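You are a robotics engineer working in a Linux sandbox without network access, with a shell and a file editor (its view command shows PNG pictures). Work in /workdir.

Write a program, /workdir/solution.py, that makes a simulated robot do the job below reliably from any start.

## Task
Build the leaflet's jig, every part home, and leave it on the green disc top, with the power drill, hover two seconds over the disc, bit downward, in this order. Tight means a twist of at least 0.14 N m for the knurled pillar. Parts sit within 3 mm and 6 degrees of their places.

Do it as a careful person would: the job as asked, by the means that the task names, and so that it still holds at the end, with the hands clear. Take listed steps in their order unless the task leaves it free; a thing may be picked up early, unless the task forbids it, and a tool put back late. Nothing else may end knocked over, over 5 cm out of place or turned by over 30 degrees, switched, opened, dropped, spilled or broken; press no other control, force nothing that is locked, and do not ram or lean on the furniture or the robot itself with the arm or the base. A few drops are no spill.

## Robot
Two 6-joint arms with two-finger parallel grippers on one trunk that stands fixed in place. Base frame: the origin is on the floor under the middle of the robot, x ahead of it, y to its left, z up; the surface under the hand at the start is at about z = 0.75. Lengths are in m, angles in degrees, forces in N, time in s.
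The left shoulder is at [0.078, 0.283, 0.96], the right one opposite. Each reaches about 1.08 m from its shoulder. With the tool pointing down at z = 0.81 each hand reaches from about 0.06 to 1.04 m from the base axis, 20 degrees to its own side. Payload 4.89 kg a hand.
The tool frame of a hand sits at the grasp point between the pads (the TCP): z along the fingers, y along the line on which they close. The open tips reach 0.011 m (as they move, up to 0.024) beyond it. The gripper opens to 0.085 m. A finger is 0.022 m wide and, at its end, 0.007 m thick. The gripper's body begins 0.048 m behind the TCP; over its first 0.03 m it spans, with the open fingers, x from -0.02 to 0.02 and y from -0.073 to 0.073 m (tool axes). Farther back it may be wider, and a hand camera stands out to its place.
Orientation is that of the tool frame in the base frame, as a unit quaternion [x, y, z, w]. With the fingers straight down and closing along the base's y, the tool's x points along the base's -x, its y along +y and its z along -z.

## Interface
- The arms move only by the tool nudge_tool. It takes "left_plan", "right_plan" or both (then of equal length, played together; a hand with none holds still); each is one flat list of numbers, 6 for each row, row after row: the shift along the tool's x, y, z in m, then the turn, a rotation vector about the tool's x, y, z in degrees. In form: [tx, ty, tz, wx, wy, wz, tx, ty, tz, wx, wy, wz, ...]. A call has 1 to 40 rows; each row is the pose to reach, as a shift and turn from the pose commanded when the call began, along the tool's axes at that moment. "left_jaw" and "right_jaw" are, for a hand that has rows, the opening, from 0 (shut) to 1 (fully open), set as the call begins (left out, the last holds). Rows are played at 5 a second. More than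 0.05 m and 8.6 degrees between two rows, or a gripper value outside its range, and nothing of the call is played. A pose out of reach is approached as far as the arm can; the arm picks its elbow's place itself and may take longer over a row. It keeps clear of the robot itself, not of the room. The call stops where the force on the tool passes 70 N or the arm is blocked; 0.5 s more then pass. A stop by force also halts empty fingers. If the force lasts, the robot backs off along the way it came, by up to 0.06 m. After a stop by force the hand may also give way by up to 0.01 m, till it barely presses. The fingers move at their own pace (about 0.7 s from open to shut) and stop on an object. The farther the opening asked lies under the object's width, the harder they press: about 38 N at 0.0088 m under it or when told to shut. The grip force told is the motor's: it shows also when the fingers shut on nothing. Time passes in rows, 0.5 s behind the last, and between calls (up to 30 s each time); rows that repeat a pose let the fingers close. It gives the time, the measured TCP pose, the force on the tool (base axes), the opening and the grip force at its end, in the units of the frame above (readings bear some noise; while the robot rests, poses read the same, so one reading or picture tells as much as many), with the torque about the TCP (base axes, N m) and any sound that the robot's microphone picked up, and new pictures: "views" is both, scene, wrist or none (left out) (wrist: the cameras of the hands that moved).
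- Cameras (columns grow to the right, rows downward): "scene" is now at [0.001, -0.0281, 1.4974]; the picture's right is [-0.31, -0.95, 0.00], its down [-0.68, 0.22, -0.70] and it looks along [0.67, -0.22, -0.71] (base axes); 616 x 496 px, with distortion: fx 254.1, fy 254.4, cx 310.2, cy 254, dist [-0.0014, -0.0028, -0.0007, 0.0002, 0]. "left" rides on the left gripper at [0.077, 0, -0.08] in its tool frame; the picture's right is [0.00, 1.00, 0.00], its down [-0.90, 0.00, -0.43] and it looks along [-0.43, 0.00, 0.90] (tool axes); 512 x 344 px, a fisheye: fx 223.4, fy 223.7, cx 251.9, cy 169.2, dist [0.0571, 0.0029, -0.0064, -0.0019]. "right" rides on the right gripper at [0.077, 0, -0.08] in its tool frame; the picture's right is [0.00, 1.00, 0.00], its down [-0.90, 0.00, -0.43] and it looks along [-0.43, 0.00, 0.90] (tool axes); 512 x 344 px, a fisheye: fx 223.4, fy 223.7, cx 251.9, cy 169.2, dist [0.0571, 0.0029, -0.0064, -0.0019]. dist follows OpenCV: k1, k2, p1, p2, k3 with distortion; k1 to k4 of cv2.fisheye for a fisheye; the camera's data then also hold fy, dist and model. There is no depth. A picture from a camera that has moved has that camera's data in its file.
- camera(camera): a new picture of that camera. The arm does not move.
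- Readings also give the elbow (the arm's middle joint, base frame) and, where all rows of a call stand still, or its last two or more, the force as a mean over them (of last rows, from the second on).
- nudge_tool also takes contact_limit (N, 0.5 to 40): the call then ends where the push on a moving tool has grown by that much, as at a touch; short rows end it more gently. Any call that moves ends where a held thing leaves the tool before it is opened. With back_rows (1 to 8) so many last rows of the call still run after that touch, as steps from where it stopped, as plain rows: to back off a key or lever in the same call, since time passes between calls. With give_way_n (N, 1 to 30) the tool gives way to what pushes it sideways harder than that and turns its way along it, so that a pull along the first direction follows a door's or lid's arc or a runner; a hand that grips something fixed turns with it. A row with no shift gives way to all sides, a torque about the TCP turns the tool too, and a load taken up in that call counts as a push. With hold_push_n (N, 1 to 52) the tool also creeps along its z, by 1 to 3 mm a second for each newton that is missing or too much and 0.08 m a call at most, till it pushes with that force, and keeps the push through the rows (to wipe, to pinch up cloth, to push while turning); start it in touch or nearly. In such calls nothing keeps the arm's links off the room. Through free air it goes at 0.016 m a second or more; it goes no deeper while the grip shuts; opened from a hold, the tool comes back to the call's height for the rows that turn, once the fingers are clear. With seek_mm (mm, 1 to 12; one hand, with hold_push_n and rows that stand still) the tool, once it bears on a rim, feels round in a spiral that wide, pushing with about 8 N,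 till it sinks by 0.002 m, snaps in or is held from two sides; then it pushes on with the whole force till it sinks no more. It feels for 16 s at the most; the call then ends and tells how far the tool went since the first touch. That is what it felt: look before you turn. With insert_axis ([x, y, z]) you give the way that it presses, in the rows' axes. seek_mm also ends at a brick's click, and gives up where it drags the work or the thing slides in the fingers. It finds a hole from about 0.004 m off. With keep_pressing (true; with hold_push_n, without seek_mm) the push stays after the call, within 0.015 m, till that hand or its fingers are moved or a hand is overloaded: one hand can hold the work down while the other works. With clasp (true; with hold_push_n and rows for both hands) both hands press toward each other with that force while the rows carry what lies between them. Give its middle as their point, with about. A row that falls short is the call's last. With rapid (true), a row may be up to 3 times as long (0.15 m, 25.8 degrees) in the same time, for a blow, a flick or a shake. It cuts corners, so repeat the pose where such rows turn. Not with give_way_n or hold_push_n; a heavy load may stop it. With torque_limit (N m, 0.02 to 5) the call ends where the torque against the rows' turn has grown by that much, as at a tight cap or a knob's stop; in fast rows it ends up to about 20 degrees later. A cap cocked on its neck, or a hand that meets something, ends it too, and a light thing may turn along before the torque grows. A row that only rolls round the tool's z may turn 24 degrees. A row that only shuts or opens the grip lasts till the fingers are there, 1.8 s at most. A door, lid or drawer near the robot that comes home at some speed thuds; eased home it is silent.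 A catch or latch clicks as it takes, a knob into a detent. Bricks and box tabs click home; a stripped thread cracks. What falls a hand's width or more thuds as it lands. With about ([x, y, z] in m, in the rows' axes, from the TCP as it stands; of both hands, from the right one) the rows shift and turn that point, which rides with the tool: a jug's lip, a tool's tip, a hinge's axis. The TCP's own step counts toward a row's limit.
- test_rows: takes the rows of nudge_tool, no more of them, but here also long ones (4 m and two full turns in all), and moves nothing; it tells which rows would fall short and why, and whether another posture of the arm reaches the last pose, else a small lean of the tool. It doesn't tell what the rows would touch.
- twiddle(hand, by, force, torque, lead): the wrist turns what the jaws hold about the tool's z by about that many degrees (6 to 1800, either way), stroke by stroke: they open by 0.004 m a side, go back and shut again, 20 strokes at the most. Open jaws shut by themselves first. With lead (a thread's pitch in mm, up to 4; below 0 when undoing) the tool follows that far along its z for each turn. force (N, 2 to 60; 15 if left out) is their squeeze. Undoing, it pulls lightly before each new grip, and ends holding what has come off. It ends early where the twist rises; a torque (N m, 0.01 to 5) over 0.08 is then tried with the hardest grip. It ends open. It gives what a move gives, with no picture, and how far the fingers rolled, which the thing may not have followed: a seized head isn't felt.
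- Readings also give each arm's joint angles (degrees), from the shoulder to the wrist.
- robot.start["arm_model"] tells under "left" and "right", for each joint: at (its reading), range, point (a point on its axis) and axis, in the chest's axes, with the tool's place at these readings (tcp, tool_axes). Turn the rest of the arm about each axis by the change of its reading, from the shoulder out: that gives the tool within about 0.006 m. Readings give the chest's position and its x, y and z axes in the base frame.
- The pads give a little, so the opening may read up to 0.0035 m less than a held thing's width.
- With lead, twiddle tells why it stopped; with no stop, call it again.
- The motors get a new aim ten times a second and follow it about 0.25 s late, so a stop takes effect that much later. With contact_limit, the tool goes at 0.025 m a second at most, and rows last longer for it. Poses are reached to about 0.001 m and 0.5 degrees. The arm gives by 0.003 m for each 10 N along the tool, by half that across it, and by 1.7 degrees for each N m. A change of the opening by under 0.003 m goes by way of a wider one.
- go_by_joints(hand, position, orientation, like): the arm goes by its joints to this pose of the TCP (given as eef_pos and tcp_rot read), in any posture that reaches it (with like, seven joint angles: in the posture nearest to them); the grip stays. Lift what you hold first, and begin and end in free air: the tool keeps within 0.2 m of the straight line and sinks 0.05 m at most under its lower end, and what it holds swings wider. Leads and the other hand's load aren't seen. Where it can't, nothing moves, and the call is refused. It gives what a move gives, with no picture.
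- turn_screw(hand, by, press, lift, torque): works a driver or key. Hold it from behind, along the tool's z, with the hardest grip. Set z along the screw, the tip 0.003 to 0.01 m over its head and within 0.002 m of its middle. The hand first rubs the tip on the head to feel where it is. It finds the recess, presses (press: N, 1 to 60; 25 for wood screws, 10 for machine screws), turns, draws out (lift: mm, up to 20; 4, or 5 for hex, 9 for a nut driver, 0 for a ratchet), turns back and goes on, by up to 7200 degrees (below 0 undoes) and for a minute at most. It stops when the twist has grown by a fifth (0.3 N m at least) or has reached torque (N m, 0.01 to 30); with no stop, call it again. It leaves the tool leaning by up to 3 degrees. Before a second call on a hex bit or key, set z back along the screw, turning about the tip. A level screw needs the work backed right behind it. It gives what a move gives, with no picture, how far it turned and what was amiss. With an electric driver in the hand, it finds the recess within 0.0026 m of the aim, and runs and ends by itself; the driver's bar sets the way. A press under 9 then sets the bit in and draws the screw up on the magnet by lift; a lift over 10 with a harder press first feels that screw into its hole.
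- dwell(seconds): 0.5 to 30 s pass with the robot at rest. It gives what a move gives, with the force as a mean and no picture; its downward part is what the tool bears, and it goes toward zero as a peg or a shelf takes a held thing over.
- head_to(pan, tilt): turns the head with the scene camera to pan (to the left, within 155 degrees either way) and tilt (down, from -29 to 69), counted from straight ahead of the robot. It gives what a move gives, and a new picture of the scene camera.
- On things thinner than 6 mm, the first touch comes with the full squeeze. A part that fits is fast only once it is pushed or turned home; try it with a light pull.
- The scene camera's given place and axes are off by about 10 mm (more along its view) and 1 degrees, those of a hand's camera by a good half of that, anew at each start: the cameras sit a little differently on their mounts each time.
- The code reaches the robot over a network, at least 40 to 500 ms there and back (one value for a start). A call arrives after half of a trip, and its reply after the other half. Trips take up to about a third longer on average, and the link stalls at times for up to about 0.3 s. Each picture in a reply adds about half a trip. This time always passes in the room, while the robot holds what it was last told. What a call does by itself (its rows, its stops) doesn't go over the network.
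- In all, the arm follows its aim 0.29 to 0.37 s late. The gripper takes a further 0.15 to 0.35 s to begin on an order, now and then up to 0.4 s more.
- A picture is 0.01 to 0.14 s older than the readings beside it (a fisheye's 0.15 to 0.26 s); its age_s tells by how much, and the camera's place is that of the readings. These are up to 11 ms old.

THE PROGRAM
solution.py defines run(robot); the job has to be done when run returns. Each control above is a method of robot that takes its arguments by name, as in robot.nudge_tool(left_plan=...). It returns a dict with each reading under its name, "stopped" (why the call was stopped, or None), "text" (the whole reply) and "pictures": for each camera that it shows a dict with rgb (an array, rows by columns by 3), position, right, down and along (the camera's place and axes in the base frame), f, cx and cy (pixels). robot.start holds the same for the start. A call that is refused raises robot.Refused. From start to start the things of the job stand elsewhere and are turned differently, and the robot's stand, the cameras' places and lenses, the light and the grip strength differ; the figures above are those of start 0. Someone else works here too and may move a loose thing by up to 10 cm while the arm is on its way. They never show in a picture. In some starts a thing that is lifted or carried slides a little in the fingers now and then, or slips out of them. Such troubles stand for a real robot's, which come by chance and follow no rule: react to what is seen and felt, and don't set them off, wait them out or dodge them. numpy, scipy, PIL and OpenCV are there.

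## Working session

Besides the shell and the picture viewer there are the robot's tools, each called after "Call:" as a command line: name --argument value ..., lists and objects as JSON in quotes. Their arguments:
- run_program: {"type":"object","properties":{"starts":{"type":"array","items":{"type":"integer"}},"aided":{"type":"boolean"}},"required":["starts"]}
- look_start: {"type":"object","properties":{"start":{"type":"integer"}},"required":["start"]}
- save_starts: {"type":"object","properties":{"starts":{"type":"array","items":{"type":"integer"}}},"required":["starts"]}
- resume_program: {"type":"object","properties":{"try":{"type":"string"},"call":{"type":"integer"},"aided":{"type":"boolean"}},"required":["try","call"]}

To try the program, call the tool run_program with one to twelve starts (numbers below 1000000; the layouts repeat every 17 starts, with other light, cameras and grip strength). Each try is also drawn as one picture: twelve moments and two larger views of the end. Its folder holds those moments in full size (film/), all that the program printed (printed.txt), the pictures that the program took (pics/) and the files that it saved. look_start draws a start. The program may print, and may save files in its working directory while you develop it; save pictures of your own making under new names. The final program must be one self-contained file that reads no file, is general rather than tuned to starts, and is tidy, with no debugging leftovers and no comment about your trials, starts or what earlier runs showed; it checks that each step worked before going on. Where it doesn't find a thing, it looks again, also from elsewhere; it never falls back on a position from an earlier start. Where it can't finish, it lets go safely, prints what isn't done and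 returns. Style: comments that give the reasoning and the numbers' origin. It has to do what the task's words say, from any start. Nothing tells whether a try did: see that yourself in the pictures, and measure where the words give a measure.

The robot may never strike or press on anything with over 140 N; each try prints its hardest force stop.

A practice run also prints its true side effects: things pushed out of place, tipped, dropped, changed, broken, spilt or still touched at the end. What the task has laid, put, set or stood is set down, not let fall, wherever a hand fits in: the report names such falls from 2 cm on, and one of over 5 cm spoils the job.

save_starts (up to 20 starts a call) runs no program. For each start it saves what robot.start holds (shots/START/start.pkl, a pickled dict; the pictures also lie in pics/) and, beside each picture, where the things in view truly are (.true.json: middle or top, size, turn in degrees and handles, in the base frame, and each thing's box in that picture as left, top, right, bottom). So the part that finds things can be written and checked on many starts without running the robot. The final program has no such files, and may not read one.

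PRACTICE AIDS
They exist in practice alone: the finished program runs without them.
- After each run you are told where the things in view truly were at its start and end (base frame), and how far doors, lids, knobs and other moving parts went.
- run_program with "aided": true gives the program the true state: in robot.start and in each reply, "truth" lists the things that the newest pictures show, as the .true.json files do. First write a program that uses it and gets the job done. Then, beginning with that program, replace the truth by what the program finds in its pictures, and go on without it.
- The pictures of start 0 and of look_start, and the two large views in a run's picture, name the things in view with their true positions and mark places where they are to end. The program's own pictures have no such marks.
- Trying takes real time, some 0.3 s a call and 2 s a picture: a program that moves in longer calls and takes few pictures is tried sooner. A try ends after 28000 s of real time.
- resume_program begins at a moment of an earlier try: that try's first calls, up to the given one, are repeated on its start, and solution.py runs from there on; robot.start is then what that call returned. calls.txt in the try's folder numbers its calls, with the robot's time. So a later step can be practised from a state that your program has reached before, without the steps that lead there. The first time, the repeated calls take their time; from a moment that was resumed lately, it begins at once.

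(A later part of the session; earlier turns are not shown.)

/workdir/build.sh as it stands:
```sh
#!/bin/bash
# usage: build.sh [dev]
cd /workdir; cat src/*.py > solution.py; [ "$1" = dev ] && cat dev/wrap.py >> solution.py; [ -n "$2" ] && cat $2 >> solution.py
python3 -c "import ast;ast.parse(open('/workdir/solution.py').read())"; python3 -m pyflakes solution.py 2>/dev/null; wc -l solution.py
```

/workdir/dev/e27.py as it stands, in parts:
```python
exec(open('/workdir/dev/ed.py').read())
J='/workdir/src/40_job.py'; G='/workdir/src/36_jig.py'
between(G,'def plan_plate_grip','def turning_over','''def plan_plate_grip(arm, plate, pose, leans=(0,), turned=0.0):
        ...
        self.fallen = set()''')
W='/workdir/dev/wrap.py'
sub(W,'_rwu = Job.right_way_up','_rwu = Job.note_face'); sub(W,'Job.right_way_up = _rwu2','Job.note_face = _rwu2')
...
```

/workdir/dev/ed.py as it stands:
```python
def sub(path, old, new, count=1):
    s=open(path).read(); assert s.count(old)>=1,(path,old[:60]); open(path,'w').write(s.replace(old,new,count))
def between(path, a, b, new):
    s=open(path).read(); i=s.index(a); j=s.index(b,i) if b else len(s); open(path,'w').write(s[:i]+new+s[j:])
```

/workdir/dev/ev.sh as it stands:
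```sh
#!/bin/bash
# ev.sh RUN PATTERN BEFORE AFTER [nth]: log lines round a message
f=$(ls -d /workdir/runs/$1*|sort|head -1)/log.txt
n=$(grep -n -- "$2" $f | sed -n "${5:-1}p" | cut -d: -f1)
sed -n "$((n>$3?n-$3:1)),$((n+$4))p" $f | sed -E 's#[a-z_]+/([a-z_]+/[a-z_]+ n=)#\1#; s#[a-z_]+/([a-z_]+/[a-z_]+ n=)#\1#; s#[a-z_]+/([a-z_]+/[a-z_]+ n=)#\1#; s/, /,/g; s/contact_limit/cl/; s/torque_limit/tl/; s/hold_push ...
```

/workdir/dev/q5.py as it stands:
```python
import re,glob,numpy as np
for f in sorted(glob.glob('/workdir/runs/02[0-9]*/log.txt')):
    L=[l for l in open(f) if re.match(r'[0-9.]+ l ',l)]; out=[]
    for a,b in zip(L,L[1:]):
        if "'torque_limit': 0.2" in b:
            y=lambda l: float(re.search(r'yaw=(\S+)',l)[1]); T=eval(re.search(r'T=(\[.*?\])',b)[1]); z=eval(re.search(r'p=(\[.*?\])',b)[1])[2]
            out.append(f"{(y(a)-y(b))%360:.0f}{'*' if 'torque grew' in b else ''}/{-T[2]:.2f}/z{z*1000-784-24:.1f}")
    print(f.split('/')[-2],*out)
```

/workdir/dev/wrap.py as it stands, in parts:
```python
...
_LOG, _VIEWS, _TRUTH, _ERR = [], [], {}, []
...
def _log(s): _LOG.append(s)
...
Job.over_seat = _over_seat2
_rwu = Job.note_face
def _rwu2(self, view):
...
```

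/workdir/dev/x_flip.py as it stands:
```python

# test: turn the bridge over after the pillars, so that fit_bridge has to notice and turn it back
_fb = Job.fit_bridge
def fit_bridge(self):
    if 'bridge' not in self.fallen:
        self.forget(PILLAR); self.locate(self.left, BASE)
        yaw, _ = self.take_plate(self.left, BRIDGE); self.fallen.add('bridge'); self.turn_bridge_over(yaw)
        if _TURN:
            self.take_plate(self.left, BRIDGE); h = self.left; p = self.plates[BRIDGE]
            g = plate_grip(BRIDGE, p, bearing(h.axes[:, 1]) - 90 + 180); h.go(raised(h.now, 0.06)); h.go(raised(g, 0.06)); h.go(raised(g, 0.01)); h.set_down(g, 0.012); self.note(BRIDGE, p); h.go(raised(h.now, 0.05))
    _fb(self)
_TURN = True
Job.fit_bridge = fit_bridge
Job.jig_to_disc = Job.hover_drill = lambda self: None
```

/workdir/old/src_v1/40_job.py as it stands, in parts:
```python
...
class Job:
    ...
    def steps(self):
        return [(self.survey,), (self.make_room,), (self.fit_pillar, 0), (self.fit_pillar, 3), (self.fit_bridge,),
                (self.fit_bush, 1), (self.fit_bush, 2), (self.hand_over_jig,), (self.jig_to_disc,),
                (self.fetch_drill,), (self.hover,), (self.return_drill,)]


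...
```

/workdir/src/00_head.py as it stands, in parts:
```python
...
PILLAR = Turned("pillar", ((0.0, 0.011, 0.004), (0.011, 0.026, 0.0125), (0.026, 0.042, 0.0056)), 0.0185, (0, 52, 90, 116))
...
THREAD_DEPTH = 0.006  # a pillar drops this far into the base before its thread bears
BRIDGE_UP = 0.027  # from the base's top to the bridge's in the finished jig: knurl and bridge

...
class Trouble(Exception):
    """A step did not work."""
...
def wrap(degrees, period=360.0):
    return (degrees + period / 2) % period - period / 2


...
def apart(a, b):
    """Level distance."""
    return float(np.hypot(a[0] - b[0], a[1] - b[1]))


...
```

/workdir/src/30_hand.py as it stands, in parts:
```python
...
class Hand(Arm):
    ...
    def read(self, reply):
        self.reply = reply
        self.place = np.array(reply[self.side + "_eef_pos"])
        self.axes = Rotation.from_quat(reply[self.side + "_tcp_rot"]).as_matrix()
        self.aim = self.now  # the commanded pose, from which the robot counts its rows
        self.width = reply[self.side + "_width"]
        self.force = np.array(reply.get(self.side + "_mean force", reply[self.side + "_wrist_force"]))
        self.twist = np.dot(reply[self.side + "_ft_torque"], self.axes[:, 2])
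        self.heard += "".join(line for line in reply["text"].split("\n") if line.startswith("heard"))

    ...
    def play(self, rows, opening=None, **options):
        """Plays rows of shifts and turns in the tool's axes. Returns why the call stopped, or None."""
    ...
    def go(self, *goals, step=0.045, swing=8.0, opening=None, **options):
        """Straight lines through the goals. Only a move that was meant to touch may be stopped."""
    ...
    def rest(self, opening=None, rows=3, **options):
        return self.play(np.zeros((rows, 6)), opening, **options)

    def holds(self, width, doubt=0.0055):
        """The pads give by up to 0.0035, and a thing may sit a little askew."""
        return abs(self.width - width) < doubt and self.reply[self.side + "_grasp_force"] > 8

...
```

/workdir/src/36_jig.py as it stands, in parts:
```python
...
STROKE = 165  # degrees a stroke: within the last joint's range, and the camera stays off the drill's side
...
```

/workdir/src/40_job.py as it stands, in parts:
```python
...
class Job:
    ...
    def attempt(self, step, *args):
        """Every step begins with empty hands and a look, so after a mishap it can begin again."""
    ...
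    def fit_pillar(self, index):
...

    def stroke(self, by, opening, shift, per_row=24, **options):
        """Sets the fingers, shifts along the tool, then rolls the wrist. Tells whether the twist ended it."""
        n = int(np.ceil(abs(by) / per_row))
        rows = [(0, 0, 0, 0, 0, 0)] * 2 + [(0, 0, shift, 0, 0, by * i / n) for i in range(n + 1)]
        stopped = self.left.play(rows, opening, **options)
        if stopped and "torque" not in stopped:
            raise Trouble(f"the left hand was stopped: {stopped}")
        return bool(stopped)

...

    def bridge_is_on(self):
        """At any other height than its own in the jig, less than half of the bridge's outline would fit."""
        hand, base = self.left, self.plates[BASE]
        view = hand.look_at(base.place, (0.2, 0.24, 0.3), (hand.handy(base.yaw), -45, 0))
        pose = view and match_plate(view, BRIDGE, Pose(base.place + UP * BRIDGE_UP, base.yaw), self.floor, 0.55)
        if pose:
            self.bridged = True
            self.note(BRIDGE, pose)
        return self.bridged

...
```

```bash
cd /workdir && for r in 37 40 48; do echo == $r; W=150 dev/ev.sh 023_start$r "'torque_limit': 0.2" 5 26 1 | sed -E 's/ lean=[0-9.]+//; s/ l [a-z_\/]+ / /'; done
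```

```text
== 37
212.6 n=10 0.036 p=[0.7616,0.3356,0.8116] yaw=29.8 F=[0.6,-0.7,-0.2] T=[0.0,0.01,-0.05] w=0.0361 g=0.2 
213.9 n=2  p=[0.7616,0.3356,0.8115] yaw=29.7 F=[-0.8,-0.2,-0.2] T=[0.02,0.0,-0.01] w=0.0361 g=0.1 
216.9 n=10 0.0{'tl': 0.1} p=[0.7619,0.3356,0.81] yaw=-82.1 F=[-0.9,-0.3,0.6] T=[0.01,-0.02,-0.04] w=0.0245 g=27.4 ['row 10: th
218.6 n=3 0.036 p=[0.7621,0.3357,0.8102] yaw=-76.9 F=[-0.3,0.1,-0.0] T=[0.02,-0.02,0.0] w=0.036 g=0.1 
222.5 n=15  p=[0.7629,0.3358,0.8115] yaw=35.2 F=[-0.2,-0.4,0.0] T=[0.03,0.0,0.02] w=0.036 g=0.1 
227.6 n=15 0.0{'tl': 0.2} p=[0.7629,0.3359,0.8115] yaw=17.8 F=[0.7,1.0,0.9] T=[0.01,-0.03,-0.13] w=0.0243 g=27.8 ['row 11: the
228.6 n=1  p=[0.7628,0.3359,0.8115] yaw=17.9 F=[0.0,0.1,1.8] T=[-0.03,0.01,0.2] w=0.0243 g=27.4 
229.8 n=1  p=[0.7629,0.3359,0.8115] yaw=16.7 F=[0.1,-0.3,1.9] T=[-0.04,0.0,0.2] w=0.0243 g=28.1 
230.9 n=1  p=[0.7629,0.3359,0.8115] yaw=16.0 F=[0.0,-0.7,2.1] T=[0.0,0.01,0.21] w=0.0243 g=27.5 
232.0 n=1  p=[0.763,0.3359,0.8115] yaw=14.8 F=[-0.3,0.0,2.4] T=[-0.04,0.01,0.19] w=0.0243 g=27.7 
233.8 n=3 0.036 p=[0.7629,0.3361,0.8105] yaw=14.4 F=[0.1,-0.3,0.6] T=[0.0,0.0,0.01] w=0.0353 g=0.1 
235.3 n=3  p=[0.7617,0.3353,0.8106] yaw=30.6 F=[0.6,-0.4,-0.3] T=[0.01,0.01,0.04] w=0.0353 g=0.0 
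237.7 n=10 0.0{'tl': 0.1} p=[0.7615,0.3354,0.8104] yaw=26.2 F=[-0.6,0.5,-0.7] T=[-0.07,0.04,-0.15] w=0.0248 g=27.9 ['row 5: th
239.6 n=3 0.036 p=[0.7617,0.3354,0.8106] yaw=29.4 F=[-0.0,0.1,0.1] T=[-0.03,-0.02,0.04] w=0.0356 g=0.0 
240.9 n=2  p=[0.7625,0.3352,0.8119] yaw=33.4 F=[0.2,0.0,-0.3] T=[0.0,-0.01,-0.02] w=0.0356 g=0.0 
243.8 n=15 0.0{'tl': 0.2} p=[0.7624,0.3355,0.812] yaw=27.8 F=[0.2,0.2,0.9] T=[-0.01,-0.04,-0.16] w=0.0247 g=26.9 ['row 6: the 
244.9 n=1  p=[0.7623,0.3355,0.812] yaw=27.7 F=[-1.3,-0.5,2.0] T=[0.0,0.01,0.14] w=0.0247 g=28.2 
246.0 n=1  p=[0.7624,0.3355,0.812] yaw=26.6 F=[-0.3,-0.1,2.6] T=[-0.03,0.03,0.19] w=0.0247 g=27.4 
247.1 n=1  p=[0.7625,0.3355,0.812] yaw=25.9 F=[0.1,-0.1,2.6] T=[-0.02,0.0,0.23] w=0.0247 g=27.4 
248.2 n=1  p=[0.7626,0.3355,0.812] yaw=24.7 F=[0.7,-0.8,2.0] T=[-0.01,0.05,0.21] w=0.0247 g=27.9 
250.1 n=3 0.036 p=[0.7627,0.3354,0.8111] yaw=24.2 F=[0.1,0.0,0.4] T=[0.0,0.0,0.02] w=0.036 g=0.0 
251.4 n=2  p=[0.7627,0.3354,0.8111] yaw=30.5 F=[1.0,-1.0,0.1] T=[0.01,0.01,-0.02] w=0.036 g=0.0 
253.5 n=10 0.0{'tl': 0.1} p=[0.7626,0.3354,0.8108] yaw=28.7 F=[-1.4,-0.1,1.3] T=[0.0,-0.02,-0.2] w=0.0243 g=27.4 ['row 5: the 
255.2 n=3 0.036 p=[0.7625,0.3354,0.8109] yaw=29.5 F=[-0.1,0.1,-0.2] T=[-0.01,0.01,0.0] w=0.0357 g=0.1 
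256.5 n=2  p=[0.7625,0.3354,0.8119] yaw=31.2 F=[-0.6,0.2,-0.3] T=[-0.01,-0.02,-0.03] w=0.0357 g=0.1 
258.9 n=15 0.0{'tl': 0.2} p=[0.7625,0.3355,0.8118] yaw=29.0 F=[-0.2,1.1,1.0] T=[0.03,0.0,-0.17] w=0.0243 g=27.7 ['row 6: the t
260.0 n=1  p=[0.7625,0.3355,0.8118] yaw=29.0 F=[-1.7,-0.9,2.5] T=[-0.04,-0.01,0.21] w=0.0243 g=27.1 
261.2 n=1  p=[0.7627,0.3355,0.8118] yaw=28.1 F=[0.3,0.8,2.0] T=[0.0,0.04,0.18] w=0.0243 g=27.4 
262.3 n=1  p=[0.7628,0.3355,0.8118] yaw=27.0 F=[-0.1,0.3,3.3] T=[0.01,0.01,0.22] w=0.0243 g=27.7 
263.4 n=1  p=[0.763,0.3354,0.8118] yaw=26.2 F=[0.2,0.2,2.3] T=[-0.01,0.0,0.18] w=0.0243 g=27.4 
265.5 n=3 0.036 p=[0.7631,0.3357,0.8108] yaw=25.7 F=[0.1,-0.1,1.0] T=[0.02,-0.03,-0.02] w=0.0358 g=0.1 
266.8 n=2  p=[0.7623,0.3356,0.8108] yaw=30.5 F=[-0.1,0.1,0.3] T=[0.0,-0.03,-0.02] w=0.0358 g=0.0 
== 40
182.6 n=10 0.036 p=[0.714,0.3221,0.8116] yaw=30.0 F=[0.7,0.6,-0.4] T=[0.02,0.01,-0.03] w=0.0357 g=0.1 
183.8 n=2  p=[0.714,0.322,0.8116] yaw=29.9 F=[0.1,1.0,-0.2] T=[0.0,-0.03,0.02] w=0.0357 g=0.1 
186.7 n=10 0.0{'tl': 0.1} p=[0.7134,0.3216,0.811] yaw=-76.4 F=[-1.6,0.6,-0.8] T=[0.01,-0.06,-0.18] w=0.0244 g=27.3 ['row 10: t
188.5 n=3 0.036 p=[0.7134,0.3216,0.811] yaw=-75.9 F=[-0.1,-0.1,-0.1] T=[0.0,0.02,-0.03] w=0.0357 g=0.1 
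192.1 n=14  p=[0.7143,0.3223,0.8115] yaw=30.3 F=[0.2,0.2,0.1] T=[0.03,-0.02,-0.02] w=0.0357 g=0.0 
194.8 n=15 0.0{'tl': 0.2} p=[0.7143,0.3221,0.8116] yaw=26.8 F=[0.0,-0.2,-0.4] T=[0.01,-0.02,-0.1] w=0.0248 g=28.0 ['row 6: the
195.8 n=1  p=[0.7143,0.3221,0.8116] yaw=26.6 F=[-0.3,-1.0,4.7] T=[-0.03,0.05,0.24] w=0.0248 g=28.0 
196.8 n=1  p=[0.7145,0.3223,0.8116] yaw=25.2 F=[-1.3,-2.5,3.5] T=[0.01,0.02,0.13] w=0.0248 g=27.6 
197.8 n=1  p=[0.7146,0.3225,0.8116] yaw=24.4 F=[-1.4,-2.8,4.4] T=[-0.01,0.04,0.15] w=0.0248 g=27.7 
198.8 n=1  p=[0.7148,0.3227,0.8116] yaw=23.3 F=[-1.0,-3.8,5.5] T=[0.0,0.06,0.11] w=0.0248 g=27.6 
201.0 n=3 0.036 p=[0.7148,0.3227,0.8116] yaw=23.3 F=[0.1,0.0,-0.1] T=[-0.01,0.0,-0.01] w=0.0357 g=0.0 
202.2 n=2  p=[0.7135,0.3221,0.8104] yaw=30.3 F=[-0.2,0.1,-0.5] T=[-0.01,0.0,-0.02] w=0.0357 g=0.0 
204.2 n=10 0.0{'tl': 0.1} p=[0.7133,0.3221,0.8102] yaw=28.2 F=[-2.1,0.4,0.2] T=[-0.04,0.05,-0.1] w=0.0246 g=27.4 ['row 5: the 
206.0 n=3 0.036 p=[0.7133,0.3221,0.8102] yaw=28.2 F=[-0.3,-0.0,0.1] T=[0.03,-0.02,0.03] w=0.0354 g=0.0 
207.2 n=2  p=[0.7137,0.3229,0.8116] yaw=30.0 F=[0.3,0.8,0.4] T=[0.02,-0.02,0.0] w=0.0354 g=0.0 
209.3 n=15 0.0{'tl': 0.2} p=[0.7138,0.3226,0.8125] yaw=28.8 F=[-0.6,0.3,0.4] T=[-0.02,0.05,-0.17] w=0.0244 g=27.6 ['row 6: the
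210.3 n=1  p=[0.7139,0.3226,0.8125] yaw=28.4 F=[1.0,0.9,1.2] T=[-0.02,0.03,0.18] w=0.0244 g=27.6 
211.3 n=1  p=[0.714,0.3225,0.8124] yaw=27.2 F=[-0.5,0.5,1.9] T=[-0.02,0.01,0.21] w=0.0244 g=27.3 
212.3 n=1  p=[0.714,0.3225,0.8124] yaw=26.3 F=[2.5,-1.2,4.4] T=[-0.01,0.01,0.25] w=0.0244 g=27.3 
213.3 n=1  p=[0.7141,0.3225,0.8124] yaw=25.7 F=[-0.8,-0.7,5.5] T=[0.04,0.01,0.25] w=0.0244 g=27.6 
215.5 n=3 0.036 p=[0.7141,0.3225,0.8125] yaw=25.7 F=[-0.2,0.2,0.1] T=[0.0,-0.02,0.0] w=0.0355 g=0.1 
216.7 n=2  p=[0.714,0.3225,0.8106] yaw=30.2 F=[0.5,0.3,0.4] T=[-0.07,-0.01,0.01] w=0.0355 g=0.0 
218.9 n=10 0.0{'tl': 0.1} p=[0.7137,0.3219,0.8103] yaw=28.4 F=[-2.0,-0.4,-0.2] T=[-0.04,0.04,-0.12] w=0.0245 g=28.3 ['row 5: t
220.7 n=3 0.036 p=[0.7138,0.3229,0.8104] yaw=28.8 F=[-0.1,-0.4,0.2] T=[0.02,0.01,-0.01] w=0.0355 g=0.2 
221.9 n=2  p=[0.7139,0.3227,0.8124] yaw=30.4 F=[0.1,0.3,0.6] T=[-0.01,0.03,-0.01] w=0.0355 g=0.0 
224.3 n=15 0.0{'tl': 0.2} p=[0.7141,0.3224,0.8124] yaw=25.7 F=[-0.6,-0.1,1.6] T=[0.02,0.02,-0.11] w=0.0246 g=27.7 ['row 6: the
225.3 n=1  p=[0.7143,0.3226,0.8124] yaw=25.1 F=[-1.7,-3.3,4.5] T=[-0.01,-0.03,0.13] w=0.0246 g=28.1 
226.3 n=1  p=[0.7145,0.3232,0.8125] yaw=24.0 F=[0.2,-2.6,2.4] T=[-0.03,0.07,0.09] w=0.0246 g=27.7 
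227.3 n=1  p=[0.7147,0.3235,0.8125] yaw=23.2 F=[-1.0,-2.6,1.6] T=[-0.02,0.07,0.12] w=0.0246 g=28.0 
228.3 n=1  p=[0.7144,0.3236,0.8125] yaw=22.3 F=[2.0,-1.4,2.4] T=[0.02,0.01,0.17] w=0.0246 g=27.5 
230.1 n=3 0.036 p=[0.7144,0.3233,0.8114] yaw=21.7 F=[0.2,-0.4,0.4] T=[0.03,0.04,-0.01] w=0.0355 g=0.1 
231.3 n=2  p=[0.713,0.3227,0.8115] yaw=30.1 F=[-0.1,-0.1,-0.1] T=[-0.01,0.03,0.02] w=0.0355 g=0.1 
== 48
178.7 n=10 0.036 p=[0.8169,0.3231,0.8111] yaw=29.9 F=[0.9,-0.5,0.1] T=[0.03,0.01,-0.01] w=0.0362 g=0.0 
180.0 n=2  p=[0.8178,0.3228,0.8114] yaw=29.8 F=[0.9,-0.2,0.6] T=[0.05,0.0,0.02] w=0.0362 g=0.0 
183.2 n=10 0.0{'tl': 0.1} p=[0.8165,0.3231,0.8109] yaw=-80.9 F=[-1.3,2.1,1.2] T=[0.05,-0.02,-0.15] w=0.025 g=37.4 ['row 10: th
185.1 n=3 0.036 p=[0.8174,0.3226,0.8108] yaw=-80.0 F=[-0.3,0.5,0.2] T=[0.01,0.01,0.0] w=0.0357 g=0.1 
189.0 n=15  p=[0.8171,0.3224,0.8119] yaw=31.0 F=[-0.5,-0.7,-0.2] T=[0.03,0.01,-0.01] w=0.0357 g=0.1 
191.8 n=15 0.0{'tl': 0.2} p=[0.8174,0.3227,0.8121] yaw=24.7 F=[0.2,1.6,0.7] T=[-0.02,0.04,-0.13] w=0.0248 g=38.4 ['row 7: the 
192.8 n=1  p=[0.8174,0.3227,0.8121] yaw=24.6 F=[0.6,0.4,2.0] T=[-0.02,0.01,0.19] w=0.0248 g=37.8 
193.9 n=1  p=[0.8175,0.3227,0.8121] yaw=23.5 F=[-0.3,0.8,1.6] T=[0.0,0.01,0.25] w=0.0248 g=37.6 
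195.0 n=1  p=[0.8176,0.3227,0.8121] yaw=22.7 F=[-0.2,-0.3,2.8] T=[0.01,0.01,0.21] w=0.0248 g=37.4 
196.1 n=1  p=[0.8181,0.3227,0.812] yaw=21.4 F=[0.4,0.2,2.2] T=[0.01,0.02,0.23] w=0.0248 g=37.6 
197.9 n=3 0.036 p=[0.8177,0.3227,0.8106] yaw=21.4 F=[0.6,-0.1,0.7] T=[-0.01,0.0,0.0] w=0.0354 g=0.1 
199.4 n=3  p=[0.8169,0.3234,0.8106] yaw=30.6 F=[0.4,-0.1,1.2] T=[-0.01,0.01,0.01] w=0.0354 g=0.0 
201.4 n=10 0.0{'tl': 0.1} p=[0.8168,0.323,0.8105] yaw=27.2 F=[-1.5,1.1,1.4] T=[-0.01,0.0,-0.13] w=0.0249 g=37.7 ['row 5: the t
203.3 n=3 0.036 p=[0.8168,0.323,0.8105] yaw=29.5 F=[-0.0,-0.0,-0.1] T=[-0.01,0.01,0.02] w=0.0357 g=0.2 
204.6 n=2  p=[0.8179,0.3228,0.8116] yaw=32.2 F=[-0.5,-1.1,-0.2] T=[0.03,0.02,-0.04] w=0.0357 g=0.0 
207.1 n=15 0.0{'tl': 0.2} p=[0.8178,0.3231,0.8117] yaw=27.7 F=[-1.0,0.3,-0.1] T=[-0.01,0.01,-0.16] w=0.0249 g=37.7 ['row 6: th
208.1 n=1  p=[0.8178,0.3231,0.8117] yaw=27.5 F=[0.0,1.2,2.6] T=[-0.03,-0.01,0.2] w=0.0249 g=38.1 
209.2 n=1  p=[0.8184,0.323,0.8116] yaw=26.1 F=[-1.1,0.0,2.4] T=[0.01,0.06,0.12] w=0.0249 g=38.3 
210.3 n=1  p=[0.8184,0.323,0.8116] yaw=25.4 F=[1.1,0.2,4.7] T=[0.0,0.07,0.23] w=0.0249 g=37.3 
211.4 n=1  p=[0.8181,0.3229,0.8116] yaw=24.2 F=[2.9,-0.8,2.2] T=[0.02,0.0,0.21] w=0.0249 g=37.4 
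213.0 n=3 0.036 p=[0.8176,0.3228,0.8104] yaw=24.1 F=[0.6,-0.4,0.5] T=[0.0,-0.01,0.0] w=0.0356 g=0.1 
214.3 n=2  p=[0.8163,0.3232,0.8101] yaw=30.2 F=[-0.4,0.6,-1.0] T=[0.02,0.01,0.01] w=0.0356 g=0.0 
216.3 n=10 0.0{'tl': 0.1} p=[0.8165,0.3229,0.8103] yaw=26.1 F=[-0.2,1.0,0.1] T=[-0.01,0.07,-0.14] w=0.0246 g=38.2 ['row 5: the
218.2 n=3 0.036 p=[0.8164,0.3229,0.8103] yaw=29.3 F=[-0.2,-0.1,0.1] T=[0.02,-0.01,-0.02] w=0.0365 g=0.0 
219.5 n=2  p=[0.8176,0.3225,0.8114] yaw=33.1 F=[0.9,0.3,-0.4] T=[0.02,0.03,-0.02] w=0.0365 g=0.0 
222.0 n=15 0.0{'tl': 0.2} p=[0.8175,0.323,0.8114] yaw=29.7 F=[0.5,0.6,0.6] T=[-0.04,-0.03,-0.18] w=0.0245 g=37.7 ['row 6: the 
223.1 n=1  p=[0.8175,0.323,0.8114] yaw=29.7 F=[0.3,-0.2,2.3] T=[-0.01,0.01,0.16] w=0.0245 g=37.8 
224.2 n=1  p=[0.8176,0.323,0.8114] yaw=28.2 F=[0.2,-0.6,2.4] T=[0.0,0.01,0.26] w=0.0245 g=37.6 
225.3 n=1  p=[0.8176,0.323,0.8113] yaw=27.5 F=[0.4,0.1,3.0] T=[-0.01,0.02,0.25] w=0.0245 g=38.1 
226.4 n=1  p=[0.8177,0.3229,0.8113] yaw=26.3 F=[0.7,-0.2,0.1] T=[0.0,-0.02,0.2] w=0.0245 g=38.3 
228.2 n=3 0.036 p=[0.8178,0.3229,0.8114] yaw=26.2 F=[0.1,0.1,0.0] T=[-0.01,-0.02,-0.01] w=0.0365 g=0.1 
229.5 n=2  p=[0.8166,0.3233,0.8114] yaw=30.1 F=[0.1,-0.1,-0.1] T=[0.04,0.02,0.0] w=0.0365 g=0.0 
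```

```bash
cd /workdir && python3 dev/q5.py | cut -c1-200 | head -16
```

```text
020_start25 6*/0.17/z2.7 2*/0.19/z3.1
020_start31 13*/0.11/z3.4 8*/0.17/z4.2
020_start38 11*/0.18/z3.7 15*/0.19/z3.8
020_start5 13*/0.14/z3.3
021_start12 2*/0.19/z3.1 15*/0.19/z4.5
021_start31 12*/0.18/z2.9 7*/0.17/z4.5
021_start38 11*/0.22/z4.5 12*/0.21/z4.0
021_start5 5*/0.21/z3.4 14*/0.19/z3.7
022_start13 45/-0.05/z0.2 16*/0.09/z0.0 6*/0.16/z4.0 10*/0.16/z2.2
022_start14 45/-0.02/z0.6 18*/0.13/z0.5 7*/0.17/z3.7
022_start15 5*/0.19/z4.1 3*/0.21/z3.9
022_start16 5*/0.18/z3.2 6*/0.21/z4.5
022_start34 12*/0.17/z0.6 10*/0.22/z3.6
022_start35 2*/0.20/z3.8 7*/0.13/z4.1
022_start41 15*/0.07/z2.7 11*/0.17/z4.6
022_start42 10*/0.18/z1.3 15*/0.24/z4.1
```

```bash
cd /workdir && cat > dev/x_twist.py <<'EOF'

def _rel(self, tag):
    o = self.robot.camera(camera='left'); tr = o.get('truth') or []
    p = [t for t in tr if 'pillar' in t['name'] and apart(t['centre'], self.left.place) < 0.01]
    b = [t for t in tr if t['name'] == 'jig base']
    if not b:
        b = [t for t in self.robot.camera(camera='scene').get('truth') or [] if t['name'] == 'jig base']
    _log(f"REL {tag} pillar {p and (p[0]['yaw'], p[0]['centre'][2])} base {b and b[0]['yaw']} rel {p and b and wrap(p[0]['yaw'] - b[0]['yaw'])}")
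def _steps(self, by, n, shift=0.0):
    h = self.left; out = []
    for i in range(n):
        h.play([(0, 0, shift if i == 0 else 0, 0, 0, by)]); out.append((round(-h.twist, 2), round(h.force[2], 1), round(float(np.hypot(*h.force[:2])), 1)))
    _log(f"REL steps {by} " + ' '.join(f"{t}/{z}/{s}" for t, z, s in out))
def screw(self, grip):
    hand = self.left
    for _ in range(14):
        hand.go(grip, swing=8.5)
        if self.stroke(STROKE, 0.0, 0.0015, torque_limit=0.1): break
        self.stroke(-STROKE, 0.036, -0.0015)
    def regrip():
        hand.rest(0.036); hand.go(grip, swing=8.5); hand.rest(0.0)
    hand.rest(0.036); _rel(self, 'seated')
    for rep in range(2):
        regrip()
        for k in range(4):
            _steps(self, 1, 6, 0.0015 if k == 0 else 0); _rel(self, 'fwd')
        hand.rest(0.036); _rel(self, 'released')
        regrip()
        for k in range(3):
            _steps(self, -0.5, 5); _rel(self, 'back')
        _steps(self, -3, 5); _rel(self, 'back')
        hand.rest(0.036); hand.go(grip, swing=8.5)
        s = self.stroke(45, 0.0, 0.003, 2.5, torque_limit=0.2); _log(f"REL old stop {s} {-hand.twist:.2f}")
        hand.rest(0.036); _rel(self, 'old way')
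    raise SystemExit
Job.screw = screw
def _run(robot):
    job = Job(robot); job.attempt(job.survey)
    try: job.fit_pillar(0)
    except SystemExit: pass
EOF
./build.sh dev dev/x_twist.py
```

```text
1983 solution.py
```

Call:
run_program --starts '[40,48]' --aided true

```text
start 40: the program ran to its end; ended at 323 s after 211 calls; force stops 0; side effects: none; picture: runs/024_start40/film.png
truly, at the start (base frame, m): green disc top top [0.712, -0.388, 0.997], turned 0.0 degrees; jig base middle [0.715, 0.26, 0.777], turned -90.0 degrees; jig bridge middle [0.632, 0.26, 0.776], turned -90.0 degrees; knurled pillar middle [0.554, 0.035, 0.771], turned 152.0 degrees; drill bush middle [0.477, 0.119, 0.762], turned 41.0 degrees; knurled pillar middle [0.469, 0.288, 0.771], turned -160.0 degrees; drill bush middle [0.555, 0.165, 0.77], turned 0.0 degrees; power drill middle [0.806, 0.046, 0.888], turned 164.0 degrees; round green disc middle [0.713, -0.388, 0.888], turned 0.0 degrees; drill chuck middle [0.686, 0.081, 0.948], turned to 0.0 degrees (shut 0.0, open 360.0); drill torque collar middle [0.723, 0.071, 0.948], turned to 240.0 degrees (shut 0.0, open 240.0); drill speed switch middle [0.791, 0.05, 0.982], slid to 0.0 (shut 0.0, open 0.012)
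truly, at the end (base frame, m): green disc top top [0.712, -0.388, 0.997], turned 0.0 degrees; jig base middle [0.713, 0.258, 0.777], turned -89.0 degrees; jig bridge middle [0.632, 0.26, 0.776], turned -90.0 degrees; knurled pillar middle [0.554, 0.035, 0.771], turned 152.0 degrees; drill bush middle [0.477, 0.119, 0.762], turned 41.0 degrees; knurled pillar middle [0.712, 0.32, 0.794], turned -121.0 degrees; drill bush middle [0.555, 0.165, 0.77], turned 0.0 degrees; power drill middle [0.806, 0.046, 0.888], turned 164.0 degrees; round green disc middle [0.713, -0.388, 0.888], turned 0.0 degrees; jig board middle [0.64, 0.26, 0.76], turned -90.0 degrees; drill chuck middle [0.686, 0.081, 0.948], turned to 0.0 degrees (shut 0.0, open 360.0); battery release button middle [0.731, 0.068, 0.787], turned to -0.0 degrees (shut 0.0, open 12.0); drill torque collar middle [0.723, 0.071, 0.948], turned to 240.0 degrees (shut 0.0, open 240.0); drill trigger middle [0.776, 0.055, 0.897], slid to -0.0 (shut 0.0, open 0.009); drill battery middle [0.789, 0.051, 0.776], turned 164.0 degrees; drill speed switch middle [0.791, 0.05, 0.982], slid to 0.0 (shut 0.0, open 0.012)
truly, parts that move: drill chuck turns from 0 (shut) to 360 (open) degrees: 0 at the start, 0 to 0 on the way, 0 at the end; drill torque collar turns from 0 (shut) to 240 (open) degrees: 240 at the start, 240 to 240 on the way, 240 at the end; drill speed switch slides from 0 (shut) to 12 (open) mm: 0 at the start, 0 to 0 on the way, 0 at the end; drill trigger slides from 0 (shut) to 9 (open) mm: -0 at the start, -0 to -0 on the way, -0 at the end; battery release button turns from 0 (shut) to 12 (open) degrees: -0 at the start, -0 to -0 on the way, -0 at the end; drill direction switch slides from -5 (shut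) to 5 (open) mm: 5 at the start, 5 to 5 on the way, 5 at the end

start 48: the program ran to its end; ended at 336 s after 210 calls; force stops 0; side effects: none; picture: runs/024_start48/film.png
truly, at the start (base frame, m): green disc top top [0.831, -0.414, 0.997], turned 0.0 degrees; jig base middle [0.815, 0.26, 0.777], turned -90.0 degrees; jig bridge middle [0.732, 0.26, 0.776], turned -90.0 degrees; knurled pillar middle [0.655, 0.355, 0.78], turned 0.0 degrees; drill bush middle [0.573, 0.27, 0.762], turned 156.0 degrees; knurled pillar middle [0.655, 0.295, 0.78], turned 0.0 degrees; drill bush middle [0.581, 0.127, 0.762], turned 143.0 degrees; power drill middle [0.856, 0.017, 0.888], turned 147.0 degrees; round green disc middle [0.832, -0.414, 0.888], turned 0.0 degrees
truly, at the end (base frame, m): green disc top top [0.831, -0.414, 0.997], turned 0.0 degrees; jig base middle [0.815, 0.26, 0.777], turned -93.0 degrees; jig bridge middle [0.732, 0.26, 0.776], turned -91.0 degrees; knurled pillar middle [0.656, 0.355, 0.78], turned 0.0 degrees; drill bush middle [0.573, 0.27, 0.762], turned 156.0 degrees; knurled pillar middle [0.818, 0.322, 0.794], turned 88.0 degrees; drill bush middle [0.581, 0.127, 0.762], turned 143.0 degrees; power drill middle [0.856, 0.017, 0.888], turned 147.0 degrees; round green disc middle [0.832, -0.414, 0.888], turned 0.0 degrees; jig board middle [0.74, 0.26, 0.76], turned -90.0 degrees; drill chuck middle [0.751, 0.085, 0.948], turned to 0.0 degrees (shut 0.0, open 360.0); battery release button middle [0.79, 0.06, 0.787], turned to -0.0 degrees (shut 0.0, open 12.0); drill torque collar middle [0.783, 0.065, 0.948], turned to 240.0 degrees (shut 0.0, open 240.0); drill trigger middle [0.829, 0.035, 0.897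], slid to -0.0 (shut 0.0, open 0.009); drill battery middle [0.841, 0.027, 0.776], turned 147.0 degrees; drill speed switch middle [0.842, 0.026, 0.982], slid to 0.0 (shut 0.0, open 0.012)
truly, parts that move: drill chuck turns from 0 (shut) to 360 (open) degrees: 0 at the start, 0 to 0 on the way, 0 at the end; drill torque collar turns from 0 (shut) to 240 (open) degrees: 240 at the start, 240 to 240 on the way, 240 at the end; drill speed switch slides from 0 (shut) to 12 (open) mm: 0 at the start, 0 to 0 on the way, 0 at the end; drill trigger slides from 0 (shut) to 9 (open) mm: -0 at the start, -0 to -0 on the way, -0 at the end; battery release button turns from 0 (shut) to 12 (open) degrees: -0 at the start, -0 to -0 on the way, -0 at the end; drill direction switch slides from -5 (shut) to 5 (open) mm: 5 at the start, 5 to 5 on the way, 5 at the end
```

```bash
cd /workdir && for r in 40 48; do echo == $r; grep REL runs/024_start$r/log.txt; done
```

```text
== 40
REL seated pillar (-113.0, 0.794) base -87.0 rel -26.0
REL steps 1 0.15/2.8/0.0 0.14/4.6/3.0 0.14/5.2/3.1 0.14/5.1/2.4 0.2/4.8/0.8 0.15/4.7/3.4
REL fwd pillar (-119.0, 0.794) base -89.0 rel -30.0
REL steps 1 0.21/6.7/5.2 0.22/4.7/3.4 0.22/5.2/3.2 0.19/5.2/0.7 0.23/3.7/4.2 0.26/4.8/1.8
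REL fwd pillar (-124.0, 0.794) base -89.0 rel -35.0
REL steps 1 0.24/3.6/3.5 0.23/4.5/2.4 0.25/4.1/1.9 0.18/4.7/2.2 0.25/4.3/3.1 0.21/4.5/2.9
REL fwd pillar (-130.0, 0.794) base -91.0 rel -39.0
REL steps 1 0.18/3.3/4.5 0.13/5.0/4.2 0.23/4.5/1.9 0.17/5.6/1.9 0.17/2.8/1.7 0.26/3.2/2.6
REL fwd pillar (-136.0, 0.794) base -95.0 rel -41.0
REL released pillar (-136.0, 0.794) base -95.0 rel -41.0
REL steps -0.5 -0.08/0.3/1.9 -0.05/-1.1/2.1 -0.19/2.8/0.9 -0.21/2.8/1.0 -0.21/2.3/1.2
REL back pillar (-135.0, 0.794) base -95.0 rel -40.0
REL steps -0.5 -0.2/4.7/2.3 -0.15/3.4/1.3 -0.15/1.8/2.8 -0.18/2.3/0.9 -0.2/3.9/4.0
REL back pillar (-134.0, 0.794) base -93.0 rel -41.0
REL steps -0.5 -0.2/0.6/0.6 -0.19/0.0/1.1 -0.13/0.0/2.3 -0.11/0.2/2.1 -0.12/0.6/0.7
REL back pillar (-131.0, 0.794) base -91.0 rel -40.0
REL steps -3 -0.12/-0.7/1.3 -0.12/-0.2/1.1 -0.16/-0.8/1.6 -0.14/-0.6/0.2 -0.16/0.4/2.9
REL back pillar (-118.0, 0.794) base -82.0 rel -36.0
REL old stop True -0.11
REL old way pillar (-118.0, 0.794) base -81.0 rel -37.0
REL steps 1 0.14/3.0/0.4 0.22/4.7/2.3 0.22/4.0/2.7 0.21/5.2/3.0 0.17/5.1/2.5 0.13/3.1/2.7
REL fwd pillar (-122.0, 0.794) base -85.0 rel -37.0
REL steps 1 0.15/2.7/2.5 0.23/1.7/2.5 0.21/3.5/0.7 0.21/5.1/2.4 0.23/5.3/2.6 0.18/4.1/2.1
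REL fwd pillar (-127.0, 0.794) base -88.0 rel -39.0
REL steps 1 0.25/6.4/0.5 0.25/2.1/1.7 0.24/6.1/0.3 0.2/2.3/2.4 0.21/5.1/0.0 0.22/3.2/0.1
REL fwd pillar (-132.0, 0.794) base -91.0 rel -41.0
REL steps 1 0.17/2.9/3.5 0.2/2.8/3.0 0.1/3.4/3.8 0.22/2.1/2.6 0.2/2.4/2.8 0.12/-0.3/2.2
REL fwd pillar (-137.0, 0.794) base -96.0 rel -41.0
REL released pillar (-137.0, 0.794) base -96.0 rel -41.0
REL steps -0.5 -0.13/0.3/0.8 -0.15/0.4/1.3 -0.19/0.2/0.8 -0.19/2.4/3.5 -0.24/2.5/1.2
REL back pillar (-136.0, 0.794) base -95.0 rel -41.0
REL steps -0.5 -0.18/3.2/1.2 -0.21/2.5/1.1 -0.21/3.3/0.7 -0.14/2.7/1.8 -0.17/2.8/0.9
REL back pillar (-134.0, 0.794) base -93.0 rel -41.0
REL steps -0.5 -0.19/3.3/3.6 -0.22/2.7/1.2 -0.24/3.6/3.5 -0.13/4.3/3.7 -0.14/3.2/4.3
REL back pillar (-132.0, 0.794) base -92.0 rel -40.0
REL steps -3 -0.21/4.0/4.4 -0.24/3.2/1.1 -0.2/2.9/0.6 -0.23/4.1/0.7 -0.18/3.2/4.3
REL back pillar (-118.0, 0.794) base -90.0 rel -28.0
REL old stop True -0.13
REL old way pillar (-121.0, 0.794) base -89.0 rel -32.0
== 48
REL seated pillar (107.0, 0.794) base -96.0 rel -157.0
REL steps 1 0.08/4.4/1.8 0.09/4.8/0.4 0.1/3.8/2.4 0.12/3.9/1.1 0.11/3.6/2.0 0.12/3.8/0.3
REL fwd pillar (101.0, 0.794) base -96.0 rel -163.0
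REL steps 1 0.12/3.9/2.4 0.15/4.4/2.1 0.15/3.2/0.9 0.15/2.7/1.8 0.18/4.2/1.0 0.22/5.1/1.7
REL fwd pillar (96.0, 0.794) base -97.0 rel -167.0
REL steps 1 0.14/5.5/1.4 0.17/2.8/3.1 0.18/5.2/2.8 0.2/4.6/2.5 0.21/5.3/2.5 0.19/4.7/3.1
REL fwd pillar (92.0, 0.794) base -97.0 rel -171.0
REL steps 1 0.2/3.8/1.2 0.23/4.5/1.2 0.24/2.5/0.6 0.18/2.5/0.9 0.25/2.9/0.3 0.16/3.1/1.4
REL fwd pillar (87.0, 0.794) base -99.0 rel -174.0
REL released pillar (87.0, 0.794) base -100.0 rel -173.0
REL steps -0.5 -0.14/0.8/1.2 -0.19/2.5/0.8 -0.25/3.0/0.7 -0.15/2.2/1.5 -0.17/2.5/0.6
REL back pillar (89.0, 0.794) base -98.0 rel -173.0
REL steps -0.5 -0.22/2.6/0.6 -0.05/2.2/1.0 -0.24/3.4/0.8 -0.19/2.9/3.0 -0.12/2.8/3.3
REL back pillar (92.0, 0.794) base -96.0 rel -172.0
REL steps -0.5 -0.19/2.6/1.5 -0.22/2.7/1.1 -0.15/1.1/0.5 -0.21/3.0/0.8 -0.21/3.1/3.4
REL back pillar (94.0, 0.794) base -95.0 rel -171.0
REL steps -3 -0.18/2.4/0.8 -0.15/2.8/0.6 -0.12/2.2/1.3 -0.08/2.6/0.1 -0.05/1.2/1.0
REL back pillar (109.0, 0.794) base -95.0 rel -156.0
REL old stop True -0.21
REL old way pillar (95.0, 0.794) base -95.0 rel -170.0
REL steps 1 0.19/1.6/1.5 0.21/3.0/0.8 0.2/5.3/1.0 0.24/4.3/2.2 0.21/4.2/2.2 0.21/4.7/0.7
REL fwd pillar (90.0, 0.794) base -96.0 rel -174.0
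REL steps 1 0.28/4.4/0.2 0.26/3.9/0.9 0.22/4.2/1.2 0.18/5.1/3.9 0.22/4.2/0.5 0.25/5.4/1.0
REL fwd pillar (84.0, 0.794) base -98.0 rel -178.0
REL steps 1 0.2/4.7/2.9 0.25/5.5/0.7 0.25/4.0/3.0 0.26/4.2/2.8 0.2/4.4/0.5 0.23/5.1/3.4
REL fwd pillar (78.0, 0.794) base -101.0 rel 179.0
REL steps 1 0.27/4.3/2.7 0.19/4.3/1.6 0.16/3.9/2.8 0.21/4.9/0.6 0.29/4.5/0.4 0.27/4.5/2.5
REL fwd pillar (73.0, 0.794) base -106.0 rel 179.0
REL released pillar (73.0, 0.794) base -106.0 rel 179.0
REL steps -0.5 -0.04/1.6/3.4 -0.2/2.2/1.1 -0.2/3.2/0.7 -0.19/0.4/2.4 -0.13/0.4/0.3
REL back pillar (75.0, 0.794) base -104.0 rel 179.0
REL steps -0.5 -0.18/-0.1/1.3 -0.08/-0.3/2.7 -0.17/0.0/1.3 -0.21/1.1/0.8 -0.14/0.6/0.3
REL back pillar (78.0, 0.794) base -102.0 rel -180.0
REL steps -0.5 -0.18/0.7/1.0 -0.17/-0.1/3.1 -0.03/-0.6/2.5 -0.17/0.7/0.8 -0.16/0.2/1.1
REL back pillar (80.0, 0.794) base -100.0 rel -180.0
REL steps -3 -0.14/0.3/3.5 -0.18/-0.9/1.3 -0.14/0.3/0.8 -0.13/-0.1/1.4 -0.18/-0.2/0.9
REL back pillar (87.0, 0.794) base -92.0 rel 179.0
REL old stop True -0.11
REL old way pillar (88.0, 0.794) base -93.0 rel -179.0
```

```bash
cd /workdir && cat > dev/e28.py <<'EOF'
exec(open('/workdir/dev/ed.py').read())
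J='/workdir/src/40_job.py'; H='/workdir/src/30_hand.py'
sub(H,'''        self.twist = np.dot(reply[self.side + "_ft_torque"], self.axes[:, 2])''','''        self.twist = -np.dot(reply[self.side + "_ft_torque"], self.axes[:, 2])  # that the hand puts on, round its z''')
between(J,'    def stroke(','    def bridge_is_on','''    def stroke(self, by, opening, shift, **options):
        """Sets the fingers, shifts along the tool, then rolls the wrist. Tells whether the twist ended it."""
        n = int(np.ceil(abs(by) / 24))
        rows = [(0, 0, 0, 0, 0, 0)] * 2 + [(0, 0, shift, 0, 0, by * i / n) for i in range(n + 1)]
        stopped = self.left.play(rows, opening, **options)
        if stopped and "torque" not in stopped:
            raise Trouble(f"the left hand was stopped: {stopped}")
        return bool(stopped)

    def screw(self, grip):
        """Runs the pillar down its four turns, then tightens it.

        Pressing on it keeps the loose base from turning along. The arm gives 0.3 mm a newton, so 0.0015 is 5 N.
        """
        hand = self.left
        for _ in range(14):
            hand.go(grip, swing=8.5)
            seated = self.stroke(STROKE, 0.0, 0.0015, torque_limit=0.1)
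            if not hand.holds(2 * PILLAR.steps[1][2]):
                raise Trouble("the pillar is not between the fingers")
            if not seated:
                self.stroke(-STROKE, 0.036, -0.0015)
            elif self.tighten(grip):
                return
        raise Trouble("the pillar does not come tight")

    def tighten(self, grip):
        """In small steps, and let go under twist: after a stop by torque the wrist swings back and would loosen it.

        The twist grows by 0.007 N m a degree. One reading is good to 0.03, so six must average 0.03 over what is asked.
        """
        hand, twists = self.left, [0] * 6
        hand.rest(0.036)
        hand.go(grip, swing=8.5)
        hand.rest(0.0)
        while len(twists) < 26 and np.mean(twists[-6:]) < TIGHT + 0.03:
            hand.play([(0, 0, 0.0018 if len(twists) == 6 else 0, 0, 0, 1.5)])
            twists.append(hand.twist)
        hand.rest(0.036)
        return np.mean(twists[-6:]) >= TIGHT + 0.03

''')
sub('/workdir/src/00_head.py','BRIDGE_UP =','TIGHT = 0.14  # N m, by the task\nBRIDGE_UP =')
W='/workdir/dev/wrap.py'
sub(W,'_rwu = Job','''_tighten = Job.tighten
def _tighten2(self, grip):
    n = len(_LOG); out = _tighten(self, grip)
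    _log(f"      TIGHT {out} " + ' '.join(l.split('T=')[1].split(']')[0].split(', ')[2] for l in _LOG[n:] if ' n=1 ' in l)); return out
Job.tighten = _tighten2
_rwu = Job''')
EOF
python3 dev/e28.py && grep -n "twist" src/*.py
```

```text
src/30_hand.py:157:        self.twist = -np.dot(reply[self.side + "_ft_torque"], self.axes[:, 2])  # that the hand puts on, round its z
src/40_job.py:475:        """Sets the fingers, shifts along the tool, then rolls the wrist. Tells whether the twist ended it."""
src/40_job.py:501:        """In small steps, and let go under twist: after a stop by torque the wrist swings back and would loosen it.
src/40_job.py:503:        The twist grows by 0.007 N m a degree. One reading is good to 0.03, so six must average 0.03 over what is asked.
src/40_job.py:505:        hand, twists = self.left, [0] * 6
src/40_job.py:509:        while len(twists) < 26 and np.mean(twists[-6:]) < TIGHT + 0.03:
src/40_job.py:510:            hand.play([(0, 0, 0.0018 if len(twists) == 6 else 0, 0, 0, 1.5)])
src/40_job.py:511:            twists.append(hand.twist)
src/40_job.py:513:        return np.mean(twists[-6:]) >= TIGHT + 0.03
```

```bash
cd /workdir && ./build.sh dev dev/x_flip.py
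```

```text
1968 solution.py
```

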